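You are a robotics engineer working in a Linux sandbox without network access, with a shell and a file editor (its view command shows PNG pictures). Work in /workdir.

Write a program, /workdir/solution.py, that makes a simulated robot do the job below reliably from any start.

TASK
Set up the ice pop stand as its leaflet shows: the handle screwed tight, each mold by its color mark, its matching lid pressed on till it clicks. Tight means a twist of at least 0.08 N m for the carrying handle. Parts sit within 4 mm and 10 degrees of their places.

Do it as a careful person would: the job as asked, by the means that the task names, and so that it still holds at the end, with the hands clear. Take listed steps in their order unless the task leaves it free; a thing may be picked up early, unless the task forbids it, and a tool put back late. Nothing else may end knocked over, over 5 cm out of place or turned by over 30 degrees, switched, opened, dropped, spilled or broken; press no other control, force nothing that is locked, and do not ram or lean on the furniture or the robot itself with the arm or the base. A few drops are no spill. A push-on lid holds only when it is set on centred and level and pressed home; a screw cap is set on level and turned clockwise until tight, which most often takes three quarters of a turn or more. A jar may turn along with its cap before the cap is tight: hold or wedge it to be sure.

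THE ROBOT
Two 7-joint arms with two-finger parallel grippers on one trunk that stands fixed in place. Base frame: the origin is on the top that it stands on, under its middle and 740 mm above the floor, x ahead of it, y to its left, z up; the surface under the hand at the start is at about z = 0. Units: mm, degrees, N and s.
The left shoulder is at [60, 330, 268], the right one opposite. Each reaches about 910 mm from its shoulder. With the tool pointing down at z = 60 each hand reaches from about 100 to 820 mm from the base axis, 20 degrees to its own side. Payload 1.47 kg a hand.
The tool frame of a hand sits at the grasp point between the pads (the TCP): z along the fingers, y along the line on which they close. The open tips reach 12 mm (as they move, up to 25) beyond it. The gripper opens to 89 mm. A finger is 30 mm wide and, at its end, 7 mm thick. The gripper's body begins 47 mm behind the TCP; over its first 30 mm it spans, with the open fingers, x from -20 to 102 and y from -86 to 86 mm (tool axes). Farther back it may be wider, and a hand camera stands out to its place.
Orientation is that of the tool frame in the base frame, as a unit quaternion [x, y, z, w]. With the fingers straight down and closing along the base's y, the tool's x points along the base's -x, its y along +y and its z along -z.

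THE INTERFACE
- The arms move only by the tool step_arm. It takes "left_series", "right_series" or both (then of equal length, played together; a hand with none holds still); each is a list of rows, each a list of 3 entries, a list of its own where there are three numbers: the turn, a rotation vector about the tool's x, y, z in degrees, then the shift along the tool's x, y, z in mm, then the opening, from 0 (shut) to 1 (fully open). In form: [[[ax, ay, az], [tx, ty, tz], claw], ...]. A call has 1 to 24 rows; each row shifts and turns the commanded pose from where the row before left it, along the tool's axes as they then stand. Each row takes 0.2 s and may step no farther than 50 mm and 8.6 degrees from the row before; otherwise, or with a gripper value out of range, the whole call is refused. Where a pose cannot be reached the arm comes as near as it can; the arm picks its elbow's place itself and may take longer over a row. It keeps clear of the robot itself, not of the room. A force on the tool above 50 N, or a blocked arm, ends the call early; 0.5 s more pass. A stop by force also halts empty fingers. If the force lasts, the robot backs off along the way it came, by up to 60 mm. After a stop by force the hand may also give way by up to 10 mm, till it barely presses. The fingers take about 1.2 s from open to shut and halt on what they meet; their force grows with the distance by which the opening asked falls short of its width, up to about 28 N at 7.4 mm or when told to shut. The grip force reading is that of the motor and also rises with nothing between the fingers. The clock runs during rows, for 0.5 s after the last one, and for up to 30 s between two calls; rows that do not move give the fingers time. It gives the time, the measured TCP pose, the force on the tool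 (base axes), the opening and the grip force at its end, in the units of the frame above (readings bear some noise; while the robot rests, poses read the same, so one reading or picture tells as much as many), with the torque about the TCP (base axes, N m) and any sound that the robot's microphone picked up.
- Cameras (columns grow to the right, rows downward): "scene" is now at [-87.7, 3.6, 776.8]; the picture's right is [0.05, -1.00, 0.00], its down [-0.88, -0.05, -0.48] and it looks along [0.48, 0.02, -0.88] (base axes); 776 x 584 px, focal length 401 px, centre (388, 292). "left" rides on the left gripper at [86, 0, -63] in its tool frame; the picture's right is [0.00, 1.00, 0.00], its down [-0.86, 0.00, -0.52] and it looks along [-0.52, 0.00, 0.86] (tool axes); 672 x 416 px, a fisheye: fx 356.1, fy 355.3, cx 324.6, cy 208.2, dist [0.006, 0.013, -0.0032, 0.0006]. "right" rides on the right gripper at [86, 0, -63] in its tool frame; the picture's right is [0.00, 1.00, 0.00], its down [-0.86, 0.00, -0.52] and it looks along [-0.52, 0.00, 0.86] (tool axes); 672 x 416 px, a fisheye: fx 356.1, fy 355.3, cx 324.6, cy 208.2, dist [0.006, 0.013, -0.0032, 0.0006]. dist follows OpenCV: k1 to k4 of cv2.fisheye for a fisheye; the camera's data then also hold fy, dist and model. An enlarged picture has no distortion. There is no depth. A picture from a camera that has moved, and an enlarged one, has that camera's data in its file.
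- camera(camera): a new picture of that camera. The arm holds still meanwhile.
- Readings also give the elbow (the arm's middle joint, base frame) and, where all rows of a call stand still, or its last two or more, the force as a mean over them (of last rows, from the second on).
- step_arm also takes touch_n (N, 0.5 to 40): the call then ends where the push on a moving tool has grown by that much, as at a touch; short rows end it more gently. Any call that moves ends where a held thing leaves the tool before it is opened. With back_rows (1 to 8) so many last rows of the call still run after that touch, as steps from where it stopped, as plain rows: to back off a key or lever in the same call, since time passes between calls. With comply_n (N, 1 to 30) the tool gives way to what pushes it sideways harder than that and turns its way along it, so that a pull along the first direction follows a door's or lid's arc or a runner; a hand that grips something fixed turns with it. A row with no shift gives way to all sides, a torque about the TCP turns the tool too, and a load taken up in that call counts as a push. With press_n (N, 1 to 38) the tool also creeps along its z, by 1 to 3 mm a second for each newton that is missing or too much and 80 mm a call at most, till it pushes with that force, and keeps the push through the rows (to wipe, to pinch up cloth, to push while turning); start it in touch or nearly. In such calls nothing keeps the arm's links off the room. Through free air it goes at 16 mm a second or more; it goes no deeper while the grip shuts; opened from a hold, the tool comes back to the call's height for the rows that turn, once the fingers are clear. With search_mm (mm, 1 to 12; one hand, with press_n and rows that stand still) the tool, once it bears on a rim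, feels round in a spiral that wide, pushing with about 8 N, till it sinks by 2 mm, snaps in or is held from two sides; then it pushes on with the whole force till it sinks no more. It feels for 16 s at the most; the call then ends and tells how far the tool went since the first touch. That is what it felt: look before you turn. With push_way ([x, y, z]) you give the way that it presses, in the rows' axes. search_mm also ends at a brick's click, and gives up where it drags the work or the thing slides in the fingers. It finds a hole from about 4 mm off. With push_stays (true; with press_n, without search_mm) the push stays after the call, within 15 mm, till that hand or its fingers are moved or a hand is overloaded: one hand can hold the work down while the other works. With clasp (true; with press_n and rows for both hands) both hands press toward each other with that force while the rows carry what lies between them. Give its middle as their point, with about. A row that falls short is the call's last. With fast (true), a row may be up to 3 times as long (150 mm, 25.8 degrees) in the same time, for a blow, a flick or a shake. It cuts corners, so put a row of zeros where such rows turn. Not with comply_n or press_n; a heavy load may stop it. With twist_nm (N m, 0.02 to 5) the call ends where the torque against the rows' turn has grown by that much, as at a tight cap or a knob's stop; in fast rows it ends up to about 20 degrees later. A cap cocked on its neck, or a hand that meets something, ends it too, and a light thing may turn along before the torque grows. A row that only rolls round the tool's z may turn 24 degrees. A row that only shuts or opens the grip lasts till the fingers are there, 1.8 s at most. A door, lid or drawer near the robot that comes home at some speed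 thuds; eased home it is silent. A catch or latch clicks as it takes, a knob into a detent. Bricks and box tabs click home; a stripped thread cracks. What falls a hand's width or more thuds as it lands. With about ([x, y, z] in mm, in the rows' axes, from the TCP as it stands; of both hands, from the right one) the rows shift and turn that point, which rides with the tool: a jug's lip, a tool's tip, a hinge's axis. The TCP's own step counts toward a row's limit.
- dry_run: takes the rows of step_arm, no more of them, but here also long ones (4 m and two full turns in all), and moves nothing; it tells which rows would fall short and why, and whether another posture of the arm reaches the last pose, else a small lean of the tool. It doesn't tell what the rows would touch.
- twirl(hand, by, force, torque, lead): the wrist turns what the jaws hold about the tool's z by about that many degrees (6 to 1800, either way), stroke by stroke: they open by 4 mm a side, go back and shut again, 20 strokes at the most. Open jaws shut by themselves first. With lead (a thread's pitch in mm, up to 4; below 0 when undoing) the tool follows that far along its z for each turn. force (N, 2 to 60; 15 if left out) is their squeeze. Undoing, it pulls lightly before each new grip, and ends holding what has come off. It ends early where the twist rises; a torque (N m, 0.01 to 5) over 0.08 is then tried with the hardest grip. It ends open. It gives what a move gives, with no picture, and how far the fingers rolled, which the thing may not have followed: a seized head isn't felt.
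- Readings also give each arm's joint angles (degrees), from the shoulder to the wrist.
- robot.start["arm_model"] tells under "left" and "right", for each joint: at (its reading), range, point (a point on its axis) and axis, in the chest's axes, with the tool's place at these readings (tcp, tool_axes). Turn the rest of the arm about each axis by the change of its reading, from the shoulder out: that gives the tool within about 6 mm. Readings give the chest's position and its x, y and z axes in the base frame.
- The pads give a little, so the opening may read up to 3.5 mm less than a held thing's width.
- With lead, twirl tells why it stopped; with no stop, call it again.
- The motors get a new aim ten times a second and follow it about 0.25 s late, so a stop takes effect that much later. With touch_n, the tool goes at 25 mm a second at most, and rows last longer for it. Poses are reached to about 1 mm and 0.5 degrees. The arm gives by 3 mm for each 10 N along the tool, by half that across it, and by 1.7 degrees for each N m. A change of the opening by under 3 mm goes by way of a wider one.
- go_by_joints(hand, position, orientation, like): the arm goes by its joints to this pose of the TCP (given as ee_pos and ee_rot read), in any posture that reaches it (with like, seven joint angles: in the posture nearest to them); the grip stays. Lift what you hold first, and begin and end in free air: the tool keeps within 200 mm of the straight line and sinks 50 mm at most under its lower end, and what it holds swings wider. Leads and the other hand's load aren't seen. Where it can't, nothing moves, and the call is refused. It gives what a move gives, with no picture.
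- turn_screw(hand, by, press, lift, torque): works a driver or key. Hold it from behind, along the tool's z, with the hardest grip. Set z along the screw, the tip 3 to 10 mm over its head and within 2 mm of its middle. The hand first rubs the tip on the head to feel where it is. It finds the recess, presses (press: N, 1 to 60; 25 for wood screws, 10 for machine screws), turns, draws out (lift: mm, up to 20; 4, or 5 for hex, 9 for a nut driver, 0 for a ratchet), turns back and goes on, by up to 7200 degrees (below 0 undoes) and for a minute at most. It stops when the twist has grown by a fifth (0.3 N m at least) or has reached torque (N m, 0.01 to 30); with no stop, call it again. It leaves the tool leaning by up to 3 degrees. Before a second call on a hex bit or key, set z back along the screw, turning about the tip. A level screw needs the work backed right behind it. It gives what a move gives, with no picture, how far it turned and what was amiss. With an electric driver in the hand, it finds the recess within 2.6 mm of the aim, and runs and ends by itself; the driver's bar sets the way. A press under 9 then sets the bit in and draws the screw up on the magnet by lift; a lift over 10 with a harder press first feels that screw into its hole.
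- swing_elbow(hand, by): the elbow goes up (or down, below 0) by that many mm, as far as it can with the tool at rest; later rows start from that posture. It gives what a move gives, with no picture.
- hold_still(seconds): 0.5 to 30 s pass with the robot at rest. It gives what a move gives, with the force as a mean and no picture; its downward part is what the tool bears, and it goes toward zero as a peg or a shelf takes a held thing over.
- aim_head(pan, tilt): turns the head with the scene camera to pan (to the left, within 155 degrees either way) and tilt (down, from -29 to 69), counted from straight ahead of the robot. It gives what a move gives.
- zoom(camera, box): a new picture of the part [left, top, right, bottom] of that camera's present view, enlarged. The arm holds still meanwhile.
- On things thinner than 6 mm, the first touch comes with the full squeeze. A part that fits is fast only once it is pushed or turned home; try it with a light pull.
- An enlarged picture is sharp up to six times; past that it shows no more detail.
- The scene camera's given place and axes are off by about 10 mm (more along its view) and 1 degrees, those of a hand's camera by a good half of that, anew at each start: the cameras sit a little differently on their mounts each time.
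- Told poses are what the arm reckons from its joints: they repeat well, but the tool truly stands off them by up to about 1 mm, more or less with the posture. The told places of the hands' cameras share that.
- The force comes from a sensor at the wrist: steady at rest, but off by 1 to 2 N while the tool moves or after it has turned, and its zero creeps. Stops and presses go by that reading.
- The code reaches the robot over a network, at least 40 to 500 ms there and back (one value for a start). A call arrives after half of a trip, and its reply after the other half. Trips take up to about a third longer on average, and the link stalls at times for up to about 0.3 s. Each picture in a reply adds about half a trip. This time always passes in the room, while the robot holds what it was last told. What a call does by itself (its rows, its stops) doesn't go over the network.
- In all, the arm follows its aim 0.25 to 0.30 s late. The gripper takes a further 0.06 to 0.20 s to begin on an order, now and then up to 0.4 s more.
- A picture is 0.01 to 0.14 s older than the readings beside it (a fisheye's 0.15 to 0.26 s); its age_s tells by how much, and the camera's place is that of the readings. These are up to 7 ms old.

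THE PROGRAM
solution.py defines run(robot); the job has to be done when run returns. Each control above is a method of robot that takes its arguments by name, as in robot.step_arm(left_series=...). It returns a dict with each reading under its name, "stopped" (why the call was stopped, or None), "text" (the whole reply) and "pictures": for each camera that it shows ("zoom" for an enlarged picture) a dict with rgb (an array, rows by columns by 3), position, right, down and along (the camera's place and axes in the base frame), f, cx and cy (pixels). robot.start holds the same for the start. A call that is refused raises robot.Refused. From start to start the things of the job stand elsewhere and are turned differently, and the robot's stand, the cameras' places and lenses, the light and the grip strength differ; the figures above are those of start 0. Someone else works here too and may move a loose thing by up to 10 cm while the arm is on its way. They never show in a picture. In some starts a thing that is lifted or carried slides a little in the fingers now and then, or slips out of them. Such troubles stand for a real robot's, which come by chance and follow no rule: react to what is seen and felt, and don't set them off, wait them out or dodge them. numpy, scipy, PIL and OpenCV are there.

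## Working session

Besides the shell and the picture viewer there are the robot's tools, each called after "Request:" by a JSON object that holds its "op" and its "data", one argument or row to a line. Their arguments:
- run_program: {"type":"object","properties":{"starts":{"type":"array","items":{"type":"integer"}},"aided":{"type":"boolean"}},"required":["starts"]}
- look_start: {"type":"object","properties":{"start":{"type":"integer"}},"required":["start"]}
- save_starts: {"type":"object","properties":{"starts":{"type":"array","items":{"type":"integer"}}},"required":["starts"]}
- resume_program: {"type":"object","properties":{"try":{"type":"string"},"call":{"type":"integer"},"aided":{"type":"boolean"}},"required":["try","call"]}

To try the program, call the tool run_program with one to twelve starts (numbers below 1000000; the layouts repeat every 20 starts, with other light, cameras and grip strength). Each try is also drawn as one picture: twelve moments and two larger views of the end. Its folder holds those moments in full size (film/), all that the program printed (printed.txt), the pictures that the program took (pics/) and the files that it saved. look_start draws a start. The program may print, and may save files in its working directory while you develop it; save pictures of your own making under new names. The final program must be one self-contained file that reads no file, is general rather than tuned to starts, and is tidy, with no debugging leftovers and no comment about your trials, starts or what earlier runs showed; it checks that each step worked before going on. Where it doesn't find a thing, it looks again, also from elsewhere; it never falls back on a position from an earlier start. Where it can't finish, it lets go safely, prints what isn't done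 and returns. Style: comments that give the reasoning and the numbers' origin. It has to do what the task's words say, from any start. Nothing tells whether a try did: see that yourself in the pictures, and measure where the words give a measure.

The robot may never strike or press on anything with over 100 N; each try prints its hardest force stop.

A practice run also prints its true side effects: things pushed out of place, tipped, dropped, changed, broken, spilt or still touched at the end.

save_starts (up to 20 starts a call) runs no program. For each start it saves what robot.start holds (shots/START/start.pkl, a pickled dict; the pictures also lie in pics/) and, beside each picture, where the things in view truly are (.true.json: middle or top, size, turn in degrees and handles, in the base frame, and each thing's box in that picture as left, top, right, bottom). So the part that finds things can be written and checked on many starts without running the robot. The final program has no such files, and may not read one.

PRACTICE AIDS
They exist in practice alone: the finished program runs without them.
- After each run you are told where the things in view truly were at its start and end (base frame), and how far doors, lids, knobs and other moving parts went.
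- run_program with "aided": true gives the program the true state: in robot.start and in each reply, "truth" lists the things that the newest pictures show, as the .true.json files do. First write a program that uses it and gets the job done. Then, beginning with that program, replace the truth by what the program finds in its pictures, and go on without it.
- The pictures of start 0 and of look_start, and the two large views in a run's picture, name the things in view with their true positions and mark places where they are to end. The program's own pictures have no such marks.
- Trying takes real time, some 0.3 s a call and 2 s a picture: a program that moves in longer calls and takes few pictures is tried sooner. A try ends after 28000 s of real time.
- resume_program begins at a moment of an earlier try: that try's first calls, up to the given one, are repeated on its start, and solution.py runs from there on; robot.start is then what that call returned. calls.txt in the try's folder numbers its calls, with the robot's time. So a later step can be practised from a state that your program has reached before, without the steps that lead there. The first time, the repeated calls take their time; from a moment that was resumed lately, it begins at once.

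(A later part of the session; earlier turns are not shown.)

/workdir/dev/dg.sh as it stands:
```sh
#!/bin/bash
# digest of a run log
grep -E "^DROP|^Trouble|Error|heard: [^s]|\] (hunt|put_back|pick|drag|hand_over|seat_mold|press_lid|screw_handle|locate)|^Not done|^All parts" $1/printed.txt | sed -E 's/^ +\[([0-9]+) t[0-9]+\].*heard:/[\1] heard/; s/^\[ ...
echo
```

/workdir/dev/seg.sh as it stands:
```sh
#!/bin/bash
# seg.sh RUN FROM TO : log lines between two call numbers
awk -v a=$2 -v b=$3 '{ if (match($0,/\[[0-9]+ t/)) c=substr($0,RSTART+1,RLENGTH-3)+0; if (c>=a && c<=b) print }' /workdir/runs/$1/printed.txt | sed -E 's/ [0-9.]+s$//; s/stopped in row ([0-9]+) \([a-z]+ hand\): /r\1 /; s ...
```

Request:
{"op": "run_program", "data": {
  "starts": [187,175,174,169,172,182],
  "aided": true
}}

```text
start 187: the program ran to its end; ended at 900 s after 379 calls; force stops 0; side effects: none; picture: runs/027_start187/film.png
truly, at the start (base frame, mm): pop stand middle [200.0, 103.0, 25.0], turned -98.0 degrees; pop mold middle [218.0, 302.0, 21.0], turned -89.0 degrees; pop mold middle [343.0, 305.0, 21.0], turned -89.0 degrees; pop mold middle [276.0, 389.0, 21.0], turned -89.0 degrees; pop mold middle [391.0, 392.0, 21.0], turned -89.0 degrees; pop mold middle [236.0, -70.0, 21.0], turned -90.0 degrees; pop mold middle [321.0, -156.0, 21.0], turned -90.0 degrees; stick lid middle [360.0, 183.0, 71.0], turned -90.0 degrees; stick lid middle [360.0, 107.0, 71.0], turned -90.0 degrees; stick lid middle [360.0, 31.0, 71.0], turned -90.0 degrees; stick lid middle [428.0, 183.0, 71.0], turned -90.0 degrees; stick lid middle [428.0, 107.0, 71.0], turned -90.0 degrees; stick lid middle [428.0, 31.0, 71.0], turned -90.0 degrees; carrying handle middle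 [380.0, -125.0, 82.0], turned -93.0 degrees; mold board middle [305.0, 347.0, 16.0], turned -89.0 degrees; ice pop leaflet middle [574.0, 99.0, 133.0], turned -91.0 degrees
truly, at the end (base frame, mm): pop stand middle [199.0, 103.0, 25.0], turned -99.0 degrees; pop mold middle [157.0, 44.0, 50.0], turned -100.0 degrees; pop mold middle [222.0, 33.0, 50.0], turned 81.0 degrees; pop mold middle [178.0, 174.0, 50.0], turned -99.0 degrees; pop mold middle [232.0, 98.0, 50.0], turned 81.0 degrees; pop mold middle [168.0, 108.0, 50.0], turned -98.0 degrees; pop mold middle [243.0, 164.0, 50.0], turned 81.0 degrees; stick lid middle [178.0, 174.0, 83.0], turned 81.0 degrees; stick lid middle [243.0, 164.0, 83.0], turned -100.0 degrees; stick lid middle [168.0, 108.0, 83.0], turned 82.0 degrees; stick lid middle [222.0, 33.0, 83.0], turned 80.0 degrees; stick lid middle [157.0, 44.0, 83.0], turned -100.0 degrees; stick lid middle [232.0, 98.0, 83.0], turned 81.0 degrees; carrying handle middle [199.0, 103.0, 109.0], turned -104.0 degrees; mold board middle [305.0, 347.0, 16.0], turned -89.0 degrees; purple t-shirt middle [268.0, -645.0, 29.0], its own corners (two of the hem, then the upper outer ends) [[288.0, -596.0, 2.0], [283.0, -662.0, 1.0], [286.0, -728.0, 1.0], [230.0, -579.0, 1.0]], the middle of its top edge [257.0, -697.0, 24.0], 20% lying open
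  0.4 -0. ] tilt 0/0 0.2s
   fit157 lid black v84(r1) s0.98 [359.2  31.7  79.6] h-0 err[-0.7  0.7 -0.4] tilt 0/0 0.2s
[350 t836] press_lid right 
   fit158 stand any v85(r1) s1.00 [200.2 103.7  37.1] h-9 err[ 1.2  0.7 -0.4] tilt 0/0 0.2s
   fit159 lid black v85(r1) s0.71 [164.  110.  209.4] h171 err[ 1.1  0.  -0.6] tilt 1/0 0.2s
   fit160 lid black v85(r1) s0.72 [164.3 109.9 209.2] h171 err[ 1.3 -0.  -0.8] tilt 1/0 0.5s
   fit161 mold black v85(r1) s0.84 [169.3 108.   92.6] h-9 err[0.3 0.  0.1] tilt 0/0 0.0s
   [353 t847] step_arm right [167.7 108.7 128.8] F[-0.1 -0.5  1.2] w22.1 stopped in row 22 (right hand): TOUCH heard: snap
   fit162 lid black v86(r1) s0.77 [169.1 108.3  92. ] h-8 err[1.4 0.4 0.1] tilt 2/0 0.1s
[356 t850] fetch green lid
[357 t850] pick green lid right end 
   fit163 lid green v87(r1) s0.96 [359.6 183.8  80. ] h-0 err[-0.3  0.8  0. ] tilt 0/0 0.2s
   fit164 lid green v88(r1) s0.93 [361.1 183.7  79.5] h2 err[ 1.1  0.7 -0.5] tilt 0/0 0.2s
[369 t880] press_lid right 
   fit165 stand any v89(r1) s1.00 [199.8 103.7  37.1] h-9 err[ 0.8  0.7 -0.4] tilt 0/0 0.1s
   fit166 lid green v89(r1) s0.93 [176.3 174.  204.5] h171 err[0.6 0.  0.5] tilt 2/1 0.1s
   fit167 mold green v89(r1) s0.93 [178.7 173.6  92.6] h-9 err[0.7 0.6 0.1] tilt 0/0 0.0s
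   [372 t891] step_arm right [177.3 173.9 134.7] F[ 0.4 -0.2  0.6] w22.1 stopped in row 22 (right hand): TOUCH heard: snap
   fit168 lid green v90(r1) s0.85 [178.7 174.   91.7] h-9 err[ 1.  -0.  -0.3] tilt 2/0 0.1s
[375 t894] inspect
[375 t894] look_round
   fit169 rack any v91(s1) s0.74 [199.4 104.1  37.1] h-9  0.5s
   fit170 handle None v92(s1) s0.64 [199.7 104.1  36.9] h-9 err[ 0.3  0.8 -0.6] tilt 0/0 0.0s
   fit171 handle None v92(s1) s0.60 [199.7 104.1  37. ] h-5 err[ 0.4  0.9 -0.5] tilt 0/0 0.1s
   fit172 lid yellow v92(s1) s0.81 [221.5  33.1  92.9] h-10 err[-0.4  0.1  0.9] tilt 1/0 0.1s
   fit173 lid blue v92(s1) s0.82 [231.5  98.6  93. ] h-9 err[-0.4  0.5  1. ] tilt 0/0 0.1s
   fit174 lid pink v92(s1) s0.74 [242.6 164.5  93.1] h-10 err[-0.3  0.4  1.1] tilt 1/0 0.1s
   fit175 lid pink v92(s1) s0.76 [242.6 164.4  93.1] h-10 err[-0.3  0.4  1.1] tilt 1/0 0.2s
   fit176 lid purple v92(s1) s0.79 [156.8  44.9  92.4] h-10 err[-0.1  0.9  0.4] tilt 1/0 0.1s
   fit177 lid black v92(s1) s0.93 [168.  108.6  92.4] h-9 err[0.1 0.6 0.4] tilt 1/0 0.2s
   fit178 lid green v92(s1) s0.89 [177.9 174.4  92.5] h-9 err[-0.   0.4  0.5] tilt 1/0 0.1s
All parts are fitted.
END calls 379 views 93 t 900 cpu 78 real 1324 rss 295

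start 175: the program ran to its end; ended at 1091 s after 412 calls; force stops 0; side effects: none; picture: runs/027_start175/film.png
truly, at the start (base frame, mm): pop stand middle [203.0, -57.0, 25.0], turned -90.0 degrees; pop mold middle [164.0, 151.0, 21.0], turned -89.0 degrees; pop mold middle [289.0, 152.0, 21.0], turned -89.0 degrees; pop mold middle [222.0, 238.0, 21.0], turned -89.0 degrees; pop mold middle [337.0, 239.0, 21.0], turned -89.0 degrees; pop mold middle [186.0, -220.0, 21.0], turned -90.0 degrees; pop mold middle [271.0, -306.0, 21.0], turned -90.0 degrees; stick lid middle [310.0, 33.0, 71.0], turned -90.0 degrees; stick lid middle [310.0, -43.0, 71.0], turned -90.0 degrees; stick lid middle [310.0, -119.0, 71.0], turned -90.0 degrees; stick lid middle [378.0, 33.0, 71.0], turned -90.0 degrees; stick lid middle [378.0, -43.0, 71.0], turned -90.0 degrees; stick lid middle [378.0, -119.0, 71.0], turned -90.0 degrees; carrying handle middle [319.0, -227.0, 82.0], turned 58.0 degrees; ice pop leaflet middle [520.0, -57.0, 133.0], turned -90.0 degrees; handle board middle [274.0, -263.0, 16.0], turned -90.0 degrees
truly, at the end (base frame, mm): pop stand middle [203.0, -57.0, 25.0], turned -90.0 degrees; pop mold middle [169.0, -124.0, 50.0], turned -91.0 degrees; pop mold middle [235.0, -122.0, 50.0], turned 90.0 degrees; pop mold middle [171.0, 9.0, 50.0], turned -91.0 degrees; pop mold middle [235.0, -56.0, 50.0], turned 88.0 degrees; pop mold middle [171.0, -57.0, 50.0], turned -91.0 degrees; pop mold middle [236.0, 8.0, 50.0], turned 90.0 degrees; stick lid middle [171.0, 9.0, 83.0], turned 90.0 degrees; stick lid middle [236.0, 8.0, 83.0], turned -89.0 degrees; stick lid middle [171.0, -57.0, 83.0], turned 89.0 degrees; stick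 lid middle [235.0, -122.0, 83.0], turned 90.0 degrees; stick lid middle [169.0, -124.0, 83.0], turned -91.0 degrees; stick lid middle [235.0, -56.0, 83.0], turned 89.0 degrees; carrying handle middle [203.0, -57.0, 109.0], turned -114.0 degrees; handle board middle [274.0, -263.0, 16.0], turned -90.0 degrees; mold board middle [251.0, 195.0, 16.0], turned -89.0 degrees
0.3] tilt 0/0 0.2s
   fit202 lid black v95(r1) s0.75 [163.1 -56.2 204.7] h180 err[ 0.2 -0.1 -0.3] tilt 1/0 0.2s
   fit203 lid black v95(r1) s0.75 [162.8 -56.1 204.8] h180 err[ 0.  -0.1 -0.2] tilt 2/0 0.4s
   fit204 mold black v95(r1) s0.84 [171.6 -56.1  92.7] h-1 err[-0.4 -0.1  0.2] tilt 0/0 0.0s
   [387 t1039] step_arm right [173.1 -55.5 132.9] F[0.2 0.  1.1] w22.0 stopped in row 22 (right hand): TOUCH heard: snap
   fit205 lid black v96(r1) s0.82 [171.7 -57.   91.8] h-1 err[ 0.9 -0.1 -0.2] tilt 2/0 0.2s
[390 t1042] fetch green lid
[392 t1048] pick green lid left end 
   fit206 lid green v97(l1) s0.98 [308.9  33.6  79.4] h0 err[-1.   0.6 -0.6] tilt 0/0 0.3s
   fit207 lid green v98(l1) s0.94 [310.   33.8  79.1] h2 err[ 0.1  0.9 -0.9] tilt 0/0 0.3s
[403 t1071] press_lid left 
   fit208 stand any v99(l1) s0.99 [202.2 -56.6  37.1] h-0 err[-0.8  0.4 -0.4] tilt 0/0 0.2s
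   fit209 lid green v99(l1) s0.98 [165.4  10.  209.3] h178 err[ 0.6  0.1 -0.7] tilt 1/1 0.1s
   fit210 mold green v99(l1) s0.84 [171.2  10.1  92.7] h-0 err[-0.9  0.1  0.2] tilt 0/0 0.0s
   [406 t1082] step_arm left [169.6   8.9 128.8] F[ 0.2 -0.4  0.7] w22.0 stopped in row 22 (left hand): TOUCH heard: snap
   fit211 lid green v100(l1) s0.84 [170.5   9.5  91.6] h-0 err[-0.3  0.5 -0.3] tilt 2/0 0.1s
[409 t1085] inspect
[409 t1085] look_round
   fit212 rack any v101(s1) s0.77 [201.8 -57.4  37. ] h-0  0.5s
   fit213 handle None v102(s1) s1.00 [201.9 -57.3  37. ] h-0 err[-0.8  0.4 -0.5] tilt 1/0 0.0s
   fit214 lid yellow v102(s1) s0.74 [ 234.2 -121.9   92.2] h-1 err[-0.8  0.2  0.2] tilt 1/0 0.2s
   fit215 lid yellow v102(s1) s0.74 [ 234.2 -121.9   92.2] h-1 err[-0.8  0.2  0.2] tilt 1/0 0.2s
   fit216 lid blue v102(s1) s0.74 [234.1 -56.6  92.3] h-2 err[-0.9 -0.6  0.3] tilt 0/0 0.2s
   fit217 lid blue v102(s1) s0.74 [234.1 -56.6  92.3] h-2 err[-0.9 -0.6  0.3] tilt 0/0 0.2s
   fit218 lid pink v102(s1) s0.63 [234.7   7.9  92.3] h0 err[-1.3 -0.1  0.3] tilt 1/0 0.2s
   fit219 lid pink v102(s1) s0.59 [234.6   8.   92.3] h4 err[-1.3  0.   0.3] tilt 1/0 0.2s
   fit220 lid purple v102(s1) s0.59 [ 168.6 -123.3   92.5] h-1 err[-0.4  0.6  0.5] tilt 1/0 0.2s
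   fit221 lid purple v102(s1) s0.59 [ 168.6 -123.3   92.5] h-1 err[-0.4  0.6  0.5] tilt 1/0 0.2s
   fit222 lid black v102(s1) s0.86 [170.7 -56.3  92.3] h-1 err[-0.3  0.7  0.3] tilt 0/0 0.2s
   fit223 lid green v102(s1) s0.83 [170.6   9.   92.3] h-1 err[-0.4  0.   0.3] tilt 0/0 0.2s
All parts are fitted.
END calls 412 views 103 t 1090 cpu 178 real 1605 rss 576

start 174: the program ran to its end; ended at 951 s after 407 calls; force stops 0; side effects: none; picture: runs/027_start174/film.png
truly, at the start (base frame, mm): pop stand middle [234.0, 4.0, 25.0], turned -146.0 degrees; pop mold middle [280.0, 190.0, 21.0], turned -89.0 degrees; pop mold middle [405.0, 192.0, 21.0], turned -89.0 degrees; pop mold middle [338.0, 277.0, 21.0], turned -89.0 degrees; pop mold middle [453.0, 279.0, 21.0], turned -89.0 degrees; pop mold middle [286.0, -170.0, 21.0], turned -90.0 degrees; pop mold middle [371.0, -256.0, 21.0], turned -90.0 degrees; stick lid middle [410.0, 83.0, 71.0], turned -90.0 degrees; stick lid middle [410.0, 7.0, 71.0], turned -90.0 degrees; stick lid middle [410.0, -69.0, 71.0], turned -90.0 degrees; stick lid middle [478.0, 83.0, 71.0], turned -90.0 degrees; stick lid middle [478.0, 7.0, 71.0], turned -90.0 degrees; stick lid middle [478.0, -69.0, 71.0], turned -90.0 degrees; carrying handle middle [437.0, -206.0, 82.0], turned -52.0 degrees; handle board middle [374.0, -213.0, 16.0], turned -90.0 degrees; mold board middle [366.0, 234.0, 16.0], turned -89.0 degrees
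truly, at the end (base frame, mm): pop stand middle [234.0, 4.0, 25.0], turned -146.0 degrees; pop mold middle [162.0, -5.0, 50.0], turned -145.0 degrees; pop mold middle [198.0, -60.0, 50.0], turned 34.0 degrees; pop mold middle [271.0, 68.0, 50.0], turned -146.0 degrees; pop mold middle [253.0, -23.0, 50.0], turned 34.0 degrees; pop mold middle [215.0, 32.0, 50.0], turned -146.0 degrees; pop mold middle [308.0, 14.0, 50.0], turned 34.0 degrees; stick lid middle [271.0, 68.0, 83.0], turned 33.0 degrees; stick lid middle [308.0, 14.0, 83.0], turned -145.0 degrees; stick lid middle [215.0, 31.0, 83.0], turned 34.0 degrees; stick lid middle [198.0, -60.0, 83.0], turned 34.0 degrees; stick lid middle [162.0, -5.0, 83.0], turned -145.0 degrees; stick lid middle [253.0, -23.0, 83.0], turned 34.0 degrees; carrying handle middle [234.0, 4.0, 109.0], turned -105.0 degrees; mold board middle [366.0, 234.0, 16.0], turned -89.0 degrees; handle board middle [374.0, -213.0, 16.0], turned -90.0 degrees
een v98(l1) s1.00 [410.4  83.1  80.2] h0 err[0.4 0.1 0.2] tilt 0/0 0.2s
   fit204 lid green v99(l1) s0.94 [410.8  83.3  80. ] h1 err[ 0.9  0.3 -0. ] tilt 0/0 0.2s
[397 t906] press_lid left 
   fit205 stand any v100(l1) s0.98 [236.3   4.2  37.4] h-56 err[ 2.3  0.2 -0.1] tilt 0/0 0.1s
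   fit206 lid green v100(l1) s0.98 [268.8  69.8 210.1] h123 err[ 2.8 -0.3  0.1] tilt 1/0 0.1s
   fit207 mold green v100(l1) s0.89 [273.8  67.9  93. ] h-56 err[1.9 0.9 0.5] tilt 0/0 0.0s
   [400 t917] step_arm left [271.5  68.8 128.3] F[ 0.1 -0.2  0.9] w21.9 stopped in row 22 (left hand): TOUCH heard: snap
   fit208 lid green v101(l1) s0.84 [273.   67.4  91.6] h-56 err[ 2.2 -0.8 -0.4] tilt 2/0 0.1s
[403 t920] inspect
[403 t920] look_round
   fit209 rack any v102(s1) s0.69 [233.6   3.7  37.4] h-56  0.4s
   fit210 rack any v102(s1) s0.69 [233.5   3.8  37.4] h-56  0.4s
   fit211 rack any v102(s1) s0.39 [288.3  39.6  37.4] h-57  0.4s
   fit212 rack any v102(s1) s0.45 [178.7 -33.   37.4] h-56  0.4s
   fit213 rack any v102(s1) s0.26 [269.2 -50.4  37.4] h-56  0.5s
   fit214 rack any v102(s1) s0.19 [266.8   4.7  37.4] h-56  0.4s
   fit215 rack any v102(s1) s0.21 [343.3  76.6  37.4] h-56  0.4s
   fit216 rack any v102(s1) s0.25 [123.9 -69.1  37.4] h-56  0.4s
   fit217 rack any v102(s1) s0.18 [206.2 -22.9  37.4] h-65  0.4s
   fit218 rack any v102(s1) s0.14 [233.4  35.8  37.4] h-79  0.4s
   fit219 rack any v102(s1) s0.18 [242.3 -24.5  37.4] h-82  0.4s
   fit220 rack any v102(s1) s0.14 [213.6  62.1  37.4] h-56  0.4s
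   fit221 rack any v102(s1) s0.15 [214.4  34.   37.4] h-86  0.4s
   fit222 handle None v103(s1) s0.62 [234.3   3.7  37.2] h-56 err[-0.7 -0.5 -0.3] tilt 1/0 0.0s
   fit223 handle None v103(s1) s0.61 [234.3   3.7  37.2] h-48 err[-0.7 -0.5 -0.3] tilt 1/0 0.1s
   fit224 lid yellow v103(s1) s0.95 [197.9 -59.9  93. ] h-57 err[-0.1  0.   1. ] tilt 1/0 0.1s
   fit225 lid blue v103(s1) s0.83 [252.  -22.7  93.4] h-56 err[-1.   0.3  1.4] tilt 0/0 0.1s
   fit226 lid pink v103(s1) s0.82 [307.   13.1  92.9] h-55 err[-0.9 -1.   0.9] tilt 1/0 0.1s
   fit227 lid purple v103(s1) s0.72 [161.1  -5.2  92.6] h-55 err[-0.9 -0.2  0.6] tilt 0/0 0.1s
   fit228 lid purple v103(s1) s0.88 [161.1  -5.1  92.6] h-57 err[-1.  -0.1  0.6] tilt 1/0 0.2s
   fit229 lid black v103(s1) s0.85 [215.1  30.9  92.4] h-56 err[ 0.2 -0.   0.4] tilt 1/0 0.2s
   fit230 lid green v103(s1) s0.81 [270.3  67.8  92.6] h-56 err[-0.6 -0.2  0.6] tilt 1/0 0.1s
All parts are fitted.
END calls 407 views 104 t 926 cpu 124 real 1404 rss 291

start 169: the program ran to its end; ended at 1062 s after 406 calls; force stops 0; side effects: none; picture: runs/027_start169/film.png
truly, at the start (base frame, mm): pop stand middle [203.0, -7.0, 25.0], turned -90.0 degrees; pop mold middle [182.0, 203.0, 21.0], turned -90.0 degrees; pop mold middle [307.0, 204.0, 21.0], turned -90.0 degrees; pop mold middle [241.0, 289.0, 21.0], turned -90.0 degrees; pop mold middle [356.0, 290.0, 21.0], turned -90.0 degrees; pop mold middle [180.0, -182.0, 21.0], turned -87.0 degrees; pop mold middle [269.0, -264.0, 21.0], turned -87.0 degrees; stick lid middle [310.0, 83.0, 71.0], turned -90.0 degrees; stick lid middle [310.0, 7.0, 71.0], turned -90.0 degrees; stick lid middle [310.0, -69.0, 71.0], turned -90.0 degrees; stick lid middle [378.0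, 83.0, 71.0], turned -90.0 degrees; stick lid middle [378.0, 7.0, 71.0], turned -90.0 degrees; stick lid middle [378.0, -69.0, 71.0], turned -90.0 degrees; carrying handle middle [342.0, -213.0, 82.0], turned -140.0 degrees; ice pop leaflet middle [536.0, -11.0, 133.0], turned -90.0 degrees; handle board middle [269.0, -221.0, 16.0], turned -87.0 degrees
truly, at the end (base frame, mm): pop stand middle [202.0, -11.0, 25.0], turned -89.0 degrees; pop mold middle [170.0, -78.0, 50.0], turned -89.0 degrees; pop mold middle [237.0, -78.0, 50.0], turned 91.0 degrees; pop mold middle [168.0, 55.0, 50.0], turned -89.0 degrees; pop mold middle [235.0, -10.0, 50.0], turned 89.0 degrees; pop mold middle [170.0, -11.0, 50.0], turned -88.0 degrees; pop mold middle [234.0, 56.0, 50.0], turned 93.0 degrees; stick lid middle [168.0, 55.0, 83.0], turned 91.0 degrees; stick lid middle [234.0, 56.0, 83.0], turned -88.0 degrees; stick lid middle [170.0, -11.0, 83.0], turned 91.0 degrees; stick lid middle [237.0, -78.0, 83.0], turned 90.0 degrees; stick lid middle [170.0, -78.0, 83.0], turned -89.0 degrees; stick lid middle [235.0, -10.0, 83.0], turned 90.0 degrees; carrying handle middle [202.0, -11.0, 109.0], turned -141.0 degrees; mold board middle [269.0, 246.0, 16.0], turned -90.0 degrees; handle board middle [269.0, -221.0, 16.0], turned -87.0 degrees
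1] h0 err[ 0.8 -0.3 -0.9] tilt 2/0 0.1s
[364 t959] fetch black lid
[367 t966] pick black lid right end 
   fit183 lid black v91(r1) s0.84 [308.6 -69.4  79.6] h-0 err[-1.3 -0.4 -0.4] tilt 1/0 0.2s
   fit184 lid black v92(r1) s0.97 [308.7 -69.3  79.2] h-0 err[-1.2 -0.3 -0.8] tilt 1/0 0.2s
[378 t993] press_lid right 
   fit185 stand any v93(r1) s0.99 [201.8 -11.1  37.2] h1 err[-0.2 -0.2 -0.3] tilt 0/0 0.1s
   fit186 lid black v93(r1) s0.74 [165.6 -12.2 210.3] h-180 err[ 0.7 -0.1 -0.7] tilt 1/0 0.2s
   fit187 lid black v93(r1) s0.74 [165.5 -12.2 210.4] h-180 err[ 0.6 -0.1 -0.6] tilt 1/0 0.4s
   fit188 mold black v93(r1) s0.93 [171.  -11.4  92.8] h1 err[-1.1  0.6  0.3] tilt 0/0 0.0s
   [381 t1005] step_arm right [170.2 -10.8 127.7] F[ 0.2 -0.4  0.5] w22.1 stopped in row 22 (right hand): TOUCH heard: snap
   fit189 lid black v94(r1) s0.80 [170.3 -10.7  91.8] h1 err[ 0.5  0.4 -0.2] tilt 2/0 0.1s
[384 t1009] fetch green lid
[386 t1015] pick green lid left end 
   fit190 lid green v95(l1) s0.98 [309.2  82.7  79.4] h-0 err[-0.7 -0.3 -0.6] tilt 0/0 0.3s
   fit191 lid green v96(l1) s1.00 [309.2  82.6  79. ] h-0 err[-0.7 -0.4 -1. ] tilt 0/0 0.3s
[397 t1040] press_lid left 
   fit192 stand any v97(l1) s0.90 [201.6 -10.7  37.2] h1 err[-0.5  0.3 -0.3] tilt 0/0 0.2s
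   fit193 lid green v97(l1) s0.99 [163.   55.1 209.2] h-179 err[ 0.1  0.  -0.8] tilt 1/0 0.2s
   fit194 mold green v97(l1) s0.95 [169.2  55.5  92.7] h0 err[-0.9  0.4  0.2] tilt 0/0 0.0s
   [400 t1052] step_arm left [167.3  54.4 128.5] F[ 0.7 -0.1  0.6] w22.1 stopped in row 22 (left hand): TOUCH heard: snap
   fit195 lid green v98(l1) s0.80 [167.9  55.   91.2] h1 err[ 0.2  0.1 -0.8] tilt 2/0 0.1s
[403 t1055] inspect
[403 t1055] look_round
   fit196 rack any v99(s1) s0.81 [201.2 -11.2  37.2] h1  0.5s
   fit197 handle None v100(s1) s1.00 [200.7 -11.4  37.4] h1 err[-0.6  0.5 -0.1] tilt 1/0 0.0s
   fit198 lid yellow v100(s1) s0.79 [235.6 -77.8  92.9] h-1 err[-1.4  0.2  0.9] tilt 0/0 0.2s
   fit199 lid blue v100(s1) s0.84 [233.7 -10.2  92.6] h-0 err[-1.3 -0.2  0.6] tilt 0/0 0.2s
   fit200 lid pink v100(s1) s0.78 [233.1  56.1  92.6] h2 err[-0.8  0.1  0.6] tilt 1/0 0.2s
   fit201 lid purple v100(s1) s0.83 [169.6 -77.2  92.5] h0 err[-0.4  0.8  0.5] tilt 1/0 0.2s
   fit202 lid black v100(s1) s0.90 [169.7  -9.8  92.4] h1 err[-0.3  1.2  0.4] tilt 0/0 0.2s
   fit203 lid green v100(s1) s0.81 [167.8  55.9  92.1] h0 err[-0.1  0.9  0.1] tilt 1/0 0.2s
All parts are fitted.
END calls 406 views 101 t 1060 cpu 89 real 1505 rss 296

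start 172: the program ran to its end; ended at 913 s after 369 calls; force stops 0; side effects: none; picture: runs/027_start172/film.png
truly, at the start (base frame, mm): pop stand middle [203.0, -7.0, 25.0], turned -90.0 degrees; pop mold middle [186.0, 184.0, 21.0], turned -90.0 degrees; pop mold middle [311.0, 184.0, 21.0], turned -90.0 degrees; pop mold middle [246.0, 270.0, 21.0], turned -90.0 degrees; pop mold middle [361.0, 270.0, 21.0], turned -90.0 degrees; pop mold middle [186.0, -170.0, 21.0], turned -90.0 degrees; pop mold middle [271.0, -256.0, 21.0], turned -90.0 degrees; stick lid middle [310.0, 83.0, 71.0], turned -90.0 degrees; stick lid middle [310.0, 7.0, 71.0], turned -90.0 degrees; stick lid middle [310.0, -69.0, 71.0], turned -90.0 degrees; stick lid middle [378.0, 83.0, 71.0], turned -90.0 degrees; stick lid middle [378.0, 7.0, 71.0], turned -90.0 degrees; stick lid middle [378.0, -69.0, 71.0], turned -90.0 degrees; carrying handle middle [365.0, -135.0, 82.0], turned -40.0 degrees; lid rack middle [349.0, 7.0, 40.0], turned -90.0 degrees; ice pop leaflet middle [531.0, -19.0, 133.0], turned -90.0 degrees
truly, at the end (base frame, mm): pop stand middle [203.0, -7.0, 25.0], turned -90.0 degrees; pop mold middle [170.0, -72.0, 50.0], turned -91.0 degrees; pop mold middle [236.0, -74.0, 50.0], turned 91.0 degrees; pop mold middle [170.0, 59.0, 50.0], turned -91.0 degrees; pop mold middle [236.0, -6.0, 50.0], turned 90.0 degrees; pop mold middle [171.0, -6.0, 50.0], turned -91.0 degrees; pop mold middle [235.0, 58.0, 50.0], turned 90.0 degrees; stick lid middle [170.0, 59.0, 83.0], turned 90.0 degrees; stick lid middle [235.0, 58.0, 83.0], turned -90.0 degrees; stick lid middle [171.0, -6.0, 83.0], turned 89.0 degrees; stick lid middle [236.0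, -74.0, 83.0], turned 90.0 degrees; stick lid middle [170.0, -72.0, 83.0], turned -91.0 degrees; stick lid middle [236.0, -6.0, 83.0], turned 90.0 degrees; carrying handle middle [203.0, -7.0, 109.0], turned -37.0 degrees; mold board middle [274.0, 227.0, 16.0], turned -90.0 degrees; handle board middle [274.0, -213.0, 16.0], turned -90.0 degrees
ick black lid right end 
   fit149 lid black v80(r1) s0.83 [309.4 -70.   79.9] h-0 err[-0.5 -1.1 -0.1] tilt 1/0 0.2s
   fit150 lid black v81(r1) s0.94 [309.4 -69.6  79.6] h-0 err[-0.5 -0.6 -0.4] tilt 1/0 0.2s
[341 t851] press_lid right 
   fit151 stand any v82(r1) s1.00 [203.8  -7.9  37.4] h-1 err[ 0.8 -0.9 -0.1] tilt 0/0 0.1s
   fit152 lid black v82(r1) s0.73 [167.3  -6.4 209.9] h179 err[ 1.5 -0.4 -0.1] tilt 1/1 0.1s
   fit153 lid black v82(r1) s0.73 [167.3  -6.4 209.9] h179 err[ 1.5 -0.4 -0.1] tilt 1/1 0.3s
   fit154 mold black v82(r1) s0.86 [172.4  -6.8  93. ] h-1 err[ 0.4 -0.9  0.5] tilt 0/0 0.0s
   [344 t862] step_arm right [170.6  -5.5 128.8] F[-0.4 -0.7  0.9] w22.1 stopped in row 22 (right hand): TOUCH heard: snap
   fit155 lid black v83(r1) s0.80 [172.   -7.   91.9] h-2 err[ 1.2 -1.1 -0.1] tilt 2/0 0.1s
[347 t865] fetch green lid
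[349 t870] pick green lid left end 
   fit156 lid green v84(l1) s0.92 [310.9  81.9  79.5] h0 err[ 1.  -1.1 -0.5] tilt 0/0 0.2s
   fit157 lid green v85(l1) s0.93 [310.5  82.3  79.6] h0 err[ 0.6 -0.7 -0.4] tilt 0/0 0.3s
[360 t893] press_lid left 
   fit158 stand any v86(l1) s1.00 [203.1  -6.8  37.3] h-1 err[ 0.   0.2 -0.2] tilt 0/0 0.1s
   fit159 lid green v86(l1) s0.97 [169.1  58.4 209.9] h179 err[ 2.2 -0.6 -1.1] tilt 1/0 0.1s
   fit160 mold green v86(l1) s0.89 [172.8  59.5  92.8] h-1 err[0.7 0.4 0.3] tilt 0/0 0.0s
   [363 t904] step_arm left [169.5  59.1 128.7] F[ 0.  -0.2  1. ] w22.1 stopped in row 22 (left hand): TOUCH heard: snap
   fit161 lid green v87(l1) s0.84 [171.4  58.8  91.6] h-1 err[ 1.6 -0.1 -0.4] tilt 2/0 0.1s
[366 t907] inspect
[366 t907] look_round
   fit162 rack any v88(s1) s0.74 [202.6  -8.2  37.2] h-0  0.4s
   fit163 handle None v89(s1) s1.00 [202.4  -8.5  37.2] h-0 err[-0.2 -1.  -0.3] tilt 1/0 0.0s
   fit164 lid yellow v89(s1) s0.75 [234.9 -74.6  92.7] h-0 err[-1.  -0.6  0.7] tilt 0/0 0.1s
   fit165 lid blue v89(s1) s0.83 [235.   -7.6  92.8] h-0 err[-1.  -1.6  0.8] tilt 0/0 0.1s
   fit166 lid pink v89(s1) s0.74 [234.4  57.2  92.3] h-0 err[-0.5 -0.8  0.3] tilt 1/0 0.1s
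   fit167 lid pink v89(s1) s0.74 [234.4  57.2  92.3] h-0 err[-0.5 -0.8  0.3] tilt 1/0 0.2s
   fit168 lid purple v89(s1) s0.86 [170.3 -72.6  92.4] h-1 err[ 0.4 -0.6  0.4] tilt 0/0 0.1s
   fit169 lid black v89(s1) s0.89 [170.7  -6.9  92.3] h-1 err[-0.3 -0.9  0.3] tilt 0/0 0.1s
   fit170 lid green v89(s1) s0.82 [170.7  57.8  92.1] h-1 err[ 0.8 -1.2  0.1] tilt 1/0 0.1s
All parts are fitted.
END calls 369 views 90 t 912 cpu 76 real 1312 rss 293

start 182: the program ran to its end; ended at 1006 s after 416 calls; force stops 0; side effects: none; picture: runs/027_start182/film.png
truly, at the start (base frame, mm): pop stand middle [303.0, 43.0, 25.0], turned -90.0 degrees; pop mold middle [286.0, 234.0, 21.0], turned -90.0 degrees; pop mold middle [411.0, 234.0, 21.0], turned -90.0 degrees; pop mold middle [346.0, 320.0, 21.0], turned -90.0 degrees; pop mold middle [461.0, 320.0, 21.0], turned -90.0 degrees; pop mold middle [286.0, -120.0, 21.0], turned -90.0 degrees; pop mold middle [371.0, -206.0, 21.0], turned -90.0 degrees; stick lid middle [410.0, 133.0, 71.0], turned -90.0 degrees; stick lid middle [410.0, 57.0, 71.0], turned -90.0 degrees; stick lid middle [410.0, -19.0, 71.0], turned -90.0 degrees; stick lid middle [478.0, 133.0, 71.0], turned -90.0 degrees; stick lid middle [478.0, 57.0, 71.0], turned -90.0 degrees; stick lid middle [478.0, -19.0, 71.0], turned -90.0 degrees; carrying handle middle [474.0, -166.0, 82.0], turned 36.0 degrees; handle board middle [374.0, -163.0, 16.0], turned -90.0 degrees; lid rack middle [449.0, 57.0, 40.0], turned -90.0 degrees
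truly, at the end (base frame, mm): pop stand middle [303.0, 43.0, 25.0], turned -90.0 degrees; pop mold middle [270.0, -23.0, 50.0], turned -91.0 degrees; pop mold middle [335.0, -24.0, 50.0], turned 92.0 degrees; pop mold middle [271.0, 108.0, 50.0], turned -90.0 degrees; pop mold middle [335.0, 44.0, 50.0], turned 90.0 degrees; pop mold middle [270.0, 43.0, 50.0], turned -90.0 degrees; pop mold middle [336.0, 109.0, 50.0], turned 91.0 degrees; stick lid middle [271.0, 108.0, 83.0], turned 90.0 degrees; stick lid middle [336.0, 109.0, 83.0], turned -89.0 degrees; stick lid middle [270.0, 43.0, 83.0], turned 90.0 degrees; stick lid middle [335.0, -24.0, 83.0], turned 91.0 degrees; stick lid middle [270.0, -23.0, 83.0], turned -91.0 degrees; stick lid middle [335.0, 44.0, 83.0], turned 90.0 degrees; carrying handle middle [303.0, 43.0, 109.0], turned 168.0 degrees; mold board middle [374.0, 277.0, 16.0], turned -90.0 degrees; handle board middle [374.0, -163.0, 16.0], turned -90.0 degrees
lid right end 
   fit213 lid black v97(r1) s0.83 [409.1 -18.7  79.4] h0 err[-0.8  0.3 -0.6] tilt 1/0 0.3s
   fit214 lid black v98(r1) s0.92 [409.1 -19.   79. ] h0 err[-0.8  0.  -1. ] tilt 1/0 0.3s
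[388 t946] press_lid right 
   fit215 stand any v99(r1) s1.00 [303.1  42.7  37.2] h0 err[ 0.1 -0.3 -0.3] tilt 0/0 0.1s
   fit216 lid black v99(r1) s0.74 [264.6  42.9 210.6] h-180 err[ 1.8 -0.  -0.4] tilt 1/1 0.2s
   fit217 lid black v99(r1) s0.74 [264.6  42.9 210.7] h-180 err[ 1.8 -0.  -0.3] tilt 1/1 0.4s
   fit218 mold black v99(r1) s0.79 [272.2  42.2  92.7] h0 err[ 0.1 -0.8  0.2] tilt 0/0 0.0s
   [391 t956] step_arm right [271.   42.5 127.9] F[-0.1  0.1  1.1] w22.1 stopped in row 22 (right hand): TOUCH heard: snap
   fit219 lid black v100(r1) s0.81 [270.8  43.4  91.4] h-0 err[ 1.   0.4 -0.6] tilt 1/0 0.1s
[394 t960] fetch green lid
[396 t965] pick green lid left end 
   fit220 lid green v101(l1) s0.97 [408.8 133.9  79.4] h1 err[-1.2  0.9 -0.6] tilt 0/0 0.3s
   fit221 lid green v102(l1) s0.95 [409.6 133.9  79.1] h1 err[-0.3  1.  -0.9] tilt 0/0 0.3s
[407 t987] press_lid left 
   fit222 stand any v103(l1) s1.00 [302.3  43.8  37.1] h0 err[-0.7  0.9 -0.4] tilt 0/0 0.2s
   fit223 lid green v103(l1) s0.94 [266.3 109.3 209.3] h180 err[ 0.4  0.3 -0.7] tilt 1/0 0.2s
   fit224 mold green v103(l1) s0.93 [270.7 108.9  92.7] h0 err[-1.3  1.   0.2] tilt 0/0 0.0s
   [410 t998] step_arm left [268.7 107.6 128.8] F[0.1 0.1 1. ] w22.1 stopped in row 22 (left hand): TOUCH heard: snap
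   fit225 lid green v104(l1) s0.83 [270.5 108.7  91.6] h0 err[-0.2  0.7 -0.4] tilt 2/0 0.1s
[413 t1001] inspect
[413 t1001] look_round
   fit226 rack any v105(s1) s0.80 [300.8  42.4  37. ] h-0  0.4s
   fit227 handle None v106(s1) s1.00 [300.2  42.7  37.3] h-0 err[-1.8 -0.4 -0.3] tilt 1/0 0.0s
   fit228 lid yellow v106(s1) s0.75 [333.9 -23.3  92.3] h1 err[-1.1  0.7  0.3] tilt 0/0 0.1s
   fit229 lid blue v106(s1) s0.78 [334.2  43.9  92.5] h0 err[-0.9 -0.1  0.5] tilt 0/0 0.1s
   fit230 lid pink v106(s1) s0.69 [334.1 108.3  92.2] h1 err[-1.8 -0.7  0.2] tilt 1/0 0.1s
   fit231 lid pink v106(s1) s0.69 [334.1 108.3  92.2] h1 err[-1.8 -0.7  0.2] tilt 1/0 0.1s
   fit232 lid purple v106(s1) s0.78 [269.5 -22.8  92.5] h-1 err[-0.4  0.2  0.5] tilt 1/0 0.1s
   fit233 lid black v106(s1) s0.83 [269.3  43.   92.1] h-0 err[-0.6  0.   0.1] tilt 1/0 0.2s
   fit234 lid green v106(s1) s0.81 [269.7 106.9  92.5] h0 err[-1.2 -1.1  0.5] tilt 1/0 0.1s
All parts are fitted.
END calls 416 views 107 t 1005 cpu 97 real 1457 rss 295
```

```bash
cd /workdir; cp -r src /tmp/src_027; for s in 187 175 174 169 172 182; do echo "== $s"; grep -E "^Trouble|heard: [^s]" runs/027_start$s/printed.txt | cut -c1-150; done; bash dev/dg.sh runs/027_start175 | cut -c1-400 | head -12
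```

```text
== 187
== 175
Trouble: the handle slipped out of the right hand.
== 174
Trouble: the fingers did not get the green mold up.
== 169
Trouble: the right arm fell short.
== 172
== 182
Trouble: the yellow mold is no longer where it was.
Trouble: the yellow mold had to be moved into the open first.
31:pick handle right end; 
!! the handle slipped out of the right hand.
   43:hunt handle; 44:locate handle; 51:locate handle; 57:locate handle; 65:pick handle right end; 82:screw_handle right; 97:pick yellow mold left side; 105:hand_over left; 118:seat_mold right; 130:pick blue mold left side; 138:hand_over left; 151:seat_mold right; 162:pick pink mold right side; 171:hand_over right; 184:seat_mold left; 196:pick purple mold right side; 204:hand_over right; 216:seat_
```

```bash
cd /workdir; grep -n -B7 -A12 "did not get the green" runs/027_start174/printed.txt | cut -c1-190; echo; grep -n -B6 -A6 "fell short" runs/027_start169/printed.txt | cut -c1-250; echo; grep -n -B4 -A25 "no longer" runs/027_start182/printed.txt | grep -v "fit[0-9]* rack" | cut -c1-170
```

```text
156-   [221 t540] step_arm left [216.3  30.3 120.9] F[ 0.1  0.1 -0.2] w45.6 stopped in row 13 (left hand): TOUCH 
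157-   [222 t542] step_arm left [217.9  28.7 124. ] F[-0.1 -0.1  0.7] w45.6 stopped in row 7 (left hand): TOUCH 
158-   fit123 mold black v60(l1) s0.99 [217.3  30.9  93. ] h-56 err[ 1.5 -0.7  0.5] tilt 1/0 0.1s
159-[227 t549] fetch green mold
160-[228 t549] pick green mold left side 
161-   fit124 mold green v61(l1) s1.00 [297.7 276.5  23. ] h1 err[2.2 0.2 0.9] tilt 89/89 0.1s
162-   fit125 mold green v62(l1) s1.00 [297.6 276.3  23. ] h1 err[2.1 0.  1. ] tilt 89/89 0.2s
163:Trouble: the fingers did not get the green mold up.
164-[237 t566] look_round
165-   fit126 rack any v63(s1) s0.69 [232.9   3.8  37.5] h-57  0.2s
166-   fit127 rack any v63(s1) s0.69 [232.8   3.8  37.5] h-57  0.1s
167-   fit128 rack any v63(s1) s0.45 [177.8 -32.2  37.5] h-56  0.1s
168-   fit129 rack any v63(s1) s0.24 [263.9  -0.9  37.6] h-55  0.1s
169-   fit130 rack any v63(s1) s0.21 [209.2 -38.9  37.6] h-56  0.1s
170-   fit131 rack any v63(s1) s0.19 [321.7 -14.   37.6] h-58  0.1s
171-   fit132 rack any v63(s1) s0.18 [343.1  72.9  37.6] h-59  0.1s
172-   fit133 rack any v63(s1) s0.36 [288.5  40.4  37.5] h-57  0.1s
173-   fit134 rack any v63(s1) s0.14 [190.6  27.1  37.6] h-106  0.1s
174-   fit135 rack any v63(s1) s0.16 [233.3  41.4  37.6] h-82  0.1s
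175-   fit136 rack any v63(s1) s0.21 [121.8 -68.1  37.6] h-57  0.1s

138-[167 t480] hand_over left
139-   fit111 mold purple v48(r2) s0.90 [330.3 211.9 224.4] h90 err[ 0.2 -0.9  0.2] tilt 54/53 0.2s
140-[182 t521] seat_mold right 
141-   fit112 stand any v50(r1) s1.00 [203.1  -7.1  37.5] h-0 err[ 0.1 -0.1 -0. ] tilt 0/0 0.1s
142-   fit113 mold purple v50(r2) s0.94 [166.3 -72.8 193.9] h-2 err[-0.6  0.4 -0.5] tilt 3/3 0.2s
143-   [188 t539] step_arm right [168.5 -69.5 121.5] F[-0.6  4.9  6.4] w26.9 stopped in row 14 (right hand): TOUCH 
144:Trouble: the right arm fell short.
145-[191 t545] look_round
146-   fit114 rack any v51(s1) s0.69 [201.6 -11.1  37.5] h1  0.2s
147-   fit115 rack any v51(s1) s0.69 [201.6 -11.1  37.5] h1  0.1s
148-   fit116 rack any v51(s1) s0.46 [200.6  54.8  37.5] h1  0.1s
149-   fit117 rack any v51(s1) s0.25 [199.4 120.8  37.5] h1  0.0s
150-   fit118 rack any v51(s1) s0.20 [225.  -17.2  37.5] h20  0.0s

107-[70 t241] pick yellow mold left side 
108-   fit93 mold yellow v26(l1) s1.00 [368.3 234.7  23. ] h0 err[-0.2  0.9  0.9] tilt 89/89 0.2s
109-   fit94 mold yellow v27(l1) s0.00 [368.4 234.7  23. ] h0 err[-50.1 -25.1   0.9] tilt 89/89 0.2s
110-   fit95 mold yellow v27(l1) s0.00 [356.9 252.6  23. ] h-8 err[-62.  -13.2   1. ] tilt 89/89 0.3s
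111:Trouble: the yellow mold is no longer where it was.
112-[75 t250] look_round
115-   fit98 mold blue v28(s1) s0.65 [414.4 317.7  22.1] h4 err[-4.2  1.   0. ] tilt 89/89 0.1s
116-   fit99 mold blue v28(s1) s0.70 [414.2 318.5  22.1] h-1 err[-4.3 -2.4  0.1] tilt 89/89 0.1s
117-   fit100 mold pink v28(s1) s0.73 [ 327.9 -203.7   22.5] h1 err[-0.6  2.8  0.5] tilt 89/89 0.1s
118-   fit101 mold pink v28(s1) s0.73 [ 327.9 -203.7   22.5] h1 err[-0.6  2.8  0.5] tilt 89/89 0.1s
119-   fit102 mold purple v28(s1) s0.80 [242.  232.3  22.3] h0 err[-1.5 -1.5  0.2] tilt 89/89 0.1s
120-   fit103 mold black v28(s1) s1.00 [ 243.6 -118.8   22.5] h0 err[0.1 1.3 0.5] tilt 89/89 0.1s
121-   fit104 mold green v28(s1) s0.86 [300.  317.7  23.2] h0 err[-3.5 -1.9  1.2] tilt 89/89 0.1s
122-   fit105 lid yellow v28(s1) s0.68 [473.9 133.2  79.7] h0 err[-4.1  0.2 -0.3] tilt 0/0 0.1s
123-   fit106 lid yellow v28(s1) s0.70 [473.7 133.2  79.7] h1 err[-4.2  0.1 -0.3] tilt 0/0 0.1s
124-   fit107 lid blue v28(s1) s0.65 [475.2 -17.2  79.5] h1 err[-2.7  1.9 -0.5] tilt 0/0 0.1s
125-   fit108 lid blue v28(s1) s0.72 [474.6 -17.2  79.6] h1 err[-3.4  1.9 -0.4] tilt 0/0 0.1s
126-   fit109 lid pink v28(s1) s0.62 [407.   57.4  79.7] h1 err[-3.   0.4 -0.3] tilt 0/0 0.1s
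127-   fit110 lid pink v28(s1) s0.70 [407.1  57.3  79.7] h-1 err[-2.9  0.3 -0.3] tilt 0/0 0.1s
128-   fit111 lid purple v28(s1) s0.68 [473.8  58.   80. ] h0 err[-4.1  1.   0. ] tilt 0/0 0.1s
129-   fit112 lid purple v28(s1) s0.68 [473.7  58.   80.1] h0 err[-4.2  1.   0.1] tilt 0/0 0.1s
130-   fit113 lid black v28(s1) s0.72 [407.5 -17.7  79.5] h0 err[-2.4  1.3 -0.5] tilt 1/0 0.1s
131-   fit114 lid black v28(s1) s0.72 [407.5 -17.7  79.5] h0 err[-2.5  1.2 -0.5] tilt 1/0 0.1s
132-   fit115 lid green v28(s1) s0.90 [407.  132.9  79.8] h1 err[-2.9 -0.  -0.2] tilt 0/0 0.1s
133-[77 t255] hunt yellow mold
134-   fit116 mold yellow v29(s1) s0.25 [336.3 -26.8  94. ] h1 err[52.3 94.5 30.6] tilt 3/89 0.1s
135-   fit117 mold yellow v29(s1) s0.00 [367.4 234.2  22.6] h-0 err[-51.1 -25.8   0.6] tilt 89/89 0.0s
136-   fit118 mold yellow v29(s1) s0.65 [415.5 255.4  20.5] h3 err[-3.1 -2.  -1.5] tilt 89/89 0.0s
```

```bash
cd /workdir; bash dev/seg.sh 027_start169 182 235 | grep -v "fit[0-9]* rack" | grep -v "(s1)" | head -40; sed -n 182,192p runs/027_start169/calls.txt; echo; bash dev/seg.sh 027_start174 237 260 | grep -v "fit[0-9]* rack" | grep -E "green|Trouble" | head -20;  sed -n 228,238p runs/027_start174/calls.txt
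```

```text
[182 t521] seat_mold right 
 fit112 stand any v50(r1) s1.00 [203.1 -7.1 37.5] h-0 err[ 0.1 -0.1 -0. ] tilt 0/0
 fit113 mold purple v50(r2) s0.94 [166.3 -72.8 193.9] h-2 err[-0.6 0.4 -0.5] tilt 3/3
 [188 t539] step_arm right [168.5 -69.5 121.5] F[-0.6 4.9 6.4] w26.9 r14 TOUCH 
Trouble: the right arm fell short.
[191 t545] look_round
[193 t550] hunt purple mold
[194 t550] locate purple mold 
 fit138 mold purple v55(r3) s0.93 [171.9 -76.9 92.2] h1 err[-0.7 -0.2 -0.3] tilt 1/0
 fit139 mold purple v55(r3) s0.94 [171.9 -76.9 92.3] h1 err[-0.8 -0.2 -0.2] tilt 1/0
 fit140 mold purple v55(r3) s0.63 [173.8 -73.8 12.4] h-2 err[-0.2 -0.6 4.8] tilt 175/0
[202 t575] fetch purple mold
[205 t583] pick purple mold left end 
 fit141 mold purple v56(l1) s1.00 [171.8 -76.7 92.4] h0 err[-0.9 -0. -0.1] tilt 1/0
 fit142 mold purple v57(l1) s1.00 [171.4 -77. 92.1] h1 err[-1.3 -0.3 -0.4] tilt 1/0
[214 t602] seat_mold left 
 fit143 stand any v59(l1) s1.00 [202.1 -11.4 37.5] h1 err[ 0.1 -0.5 -0. ] tilt 0/0
 fit144 mold purple v59(l2) s0.87 [167.1 -77.4 192.4] h1 err[-0.7 0.1 -0.1] tilt 1/1
 fit145 mold purple v60(l1) s1.00 [171.6 -76.5 92.3] h1 err[-1.3 0.2 -0.2] tilt 0/0
[224 t625] fetch black mold
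[226 t631] pick black mold right side 
 fit146 mold black v61(r1) s1.00 [ 136.9 -183.8 22.3] h3 err[-0.7 0.1 0.3] tilt 89/89
 fit147 mold black v62(r1) s1.00 [ 137. -183.6 22.2] h3 err[-0.6 0.3 0.1] tilt 89/89
[234 t649] hand_over right
 fit148 mold black v64(l2) s0.81 [ 328.9 -201.7 228.2] h-94 err[-0.5 1.3 0.1] tilt 47/46
182 521.2 s step_arm
183 525.9 s step_arm
184 526.2 s zoom
185 531.0 s step_arm
186 531.3 s camera
187 535.4 s step_arm
188 538.9 s step_arm
189 540.7 s hold_still
190 543.0 s step_arm
191 545.3 s step_arm
192 550.0 s step_arm

 fit149 lid green v63(s1) s0.95 [410.3 83.2 80.4] h1 err[0.4 0.2 0.4] tilt 0/0
[240 t571] hunt green mold
[240 t571] locate green mold 
 fit150 mold green v66(l3) s0.00 [297.6 276.3 23. ] h1 err[57.1 67. 1. ] tilt 89/89
 fit151 mold green v66(l3) s0.00 [300.7 267.5 -26.6] h1 err[ 54.3 58.1 -26. ] tilt 121/89
 fit152 mold green v66(l3) s0.00 [345.2 265.3 -4.7] h1 err[ 25.7 54.7 -47.4] tilt 59/89
 fit153 mold green v66(l3) s0.22 [308.4 198.3 22.5] h-77 err[15.8 29.6 3. ] tilt 92/89
 fit154 mold green v66(l3) s0.21 [288.2 279.5 25.8] h-74 err[17.1 28.7 3. ] tilt 88/89
 fit155 mold green v67(s1) s0.00 [270.5 66.7 93. ] h-57 err[-36.5 52.7 0.5] tilt 0/0
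 fit156 mold green v67(s1) s0.00 [295.7 276.1 22.2] h0 err[55.2 66.4 0.1] tilt 89/89
 fit157 mold green v67(s1) s1.00 [242.6 200.6 19.8] h14 err[ 0.8 1. -0.9] tilt 91/89
 fit158 mold green v67(s1) s0.53 [266.8 196. 98.4] h79 err[-21.8 -13.6 35.2] tilt 8/89
 fit159 mold green v67(s1) s0.55 [221.7 194.4 25.6] h13 err[-20.2 -5.7 9. ] tilt 96/89
 fit160 mold green v67(s1) s0.37 [285.8 205.8 94.3] h157 err[-0.7 -3. 31. ] tilt 5/89
 fit161 mold green v67(s1) s0.34 [244.7 220.8 32.7] h-17 err[-27.7 -30.2 7.6] tilt 84/89
 fit162 mold green v67(s1) s0.29 [315.9 150.3 22.9] h99 err[ 26.4 -17.7 2. ] tilt 90/89
[249 t601] locate green mold 
 fit163 mold green v70(l3) s0.96 [242.7 199.9 22.8] h14 err[0.8 0.4 1. ] tilt 89/89
 fit164 mold green v70(l3) s0.97 [242.7 199.9 22.8] h14 err[0.8 0.4 1. ] tilt 89/89
 fit165 mold green v70(l3) s0.55 [323.7 216.7 18.9] h9 err[-1.2 0. 0.6] tilt 94/89
228 550.6 s dry_run
229 552.0 s step_arm
230 555.6 s step_arm
231 555.7 s zoom
232 558.3 s step_arm
233 558.3 s zoom
234 561.2 s step_arm
235 563.2 s step_arm
236 564.8 s step_arm
237 566.1 s step_arm
238 570.4 s step_arm
```

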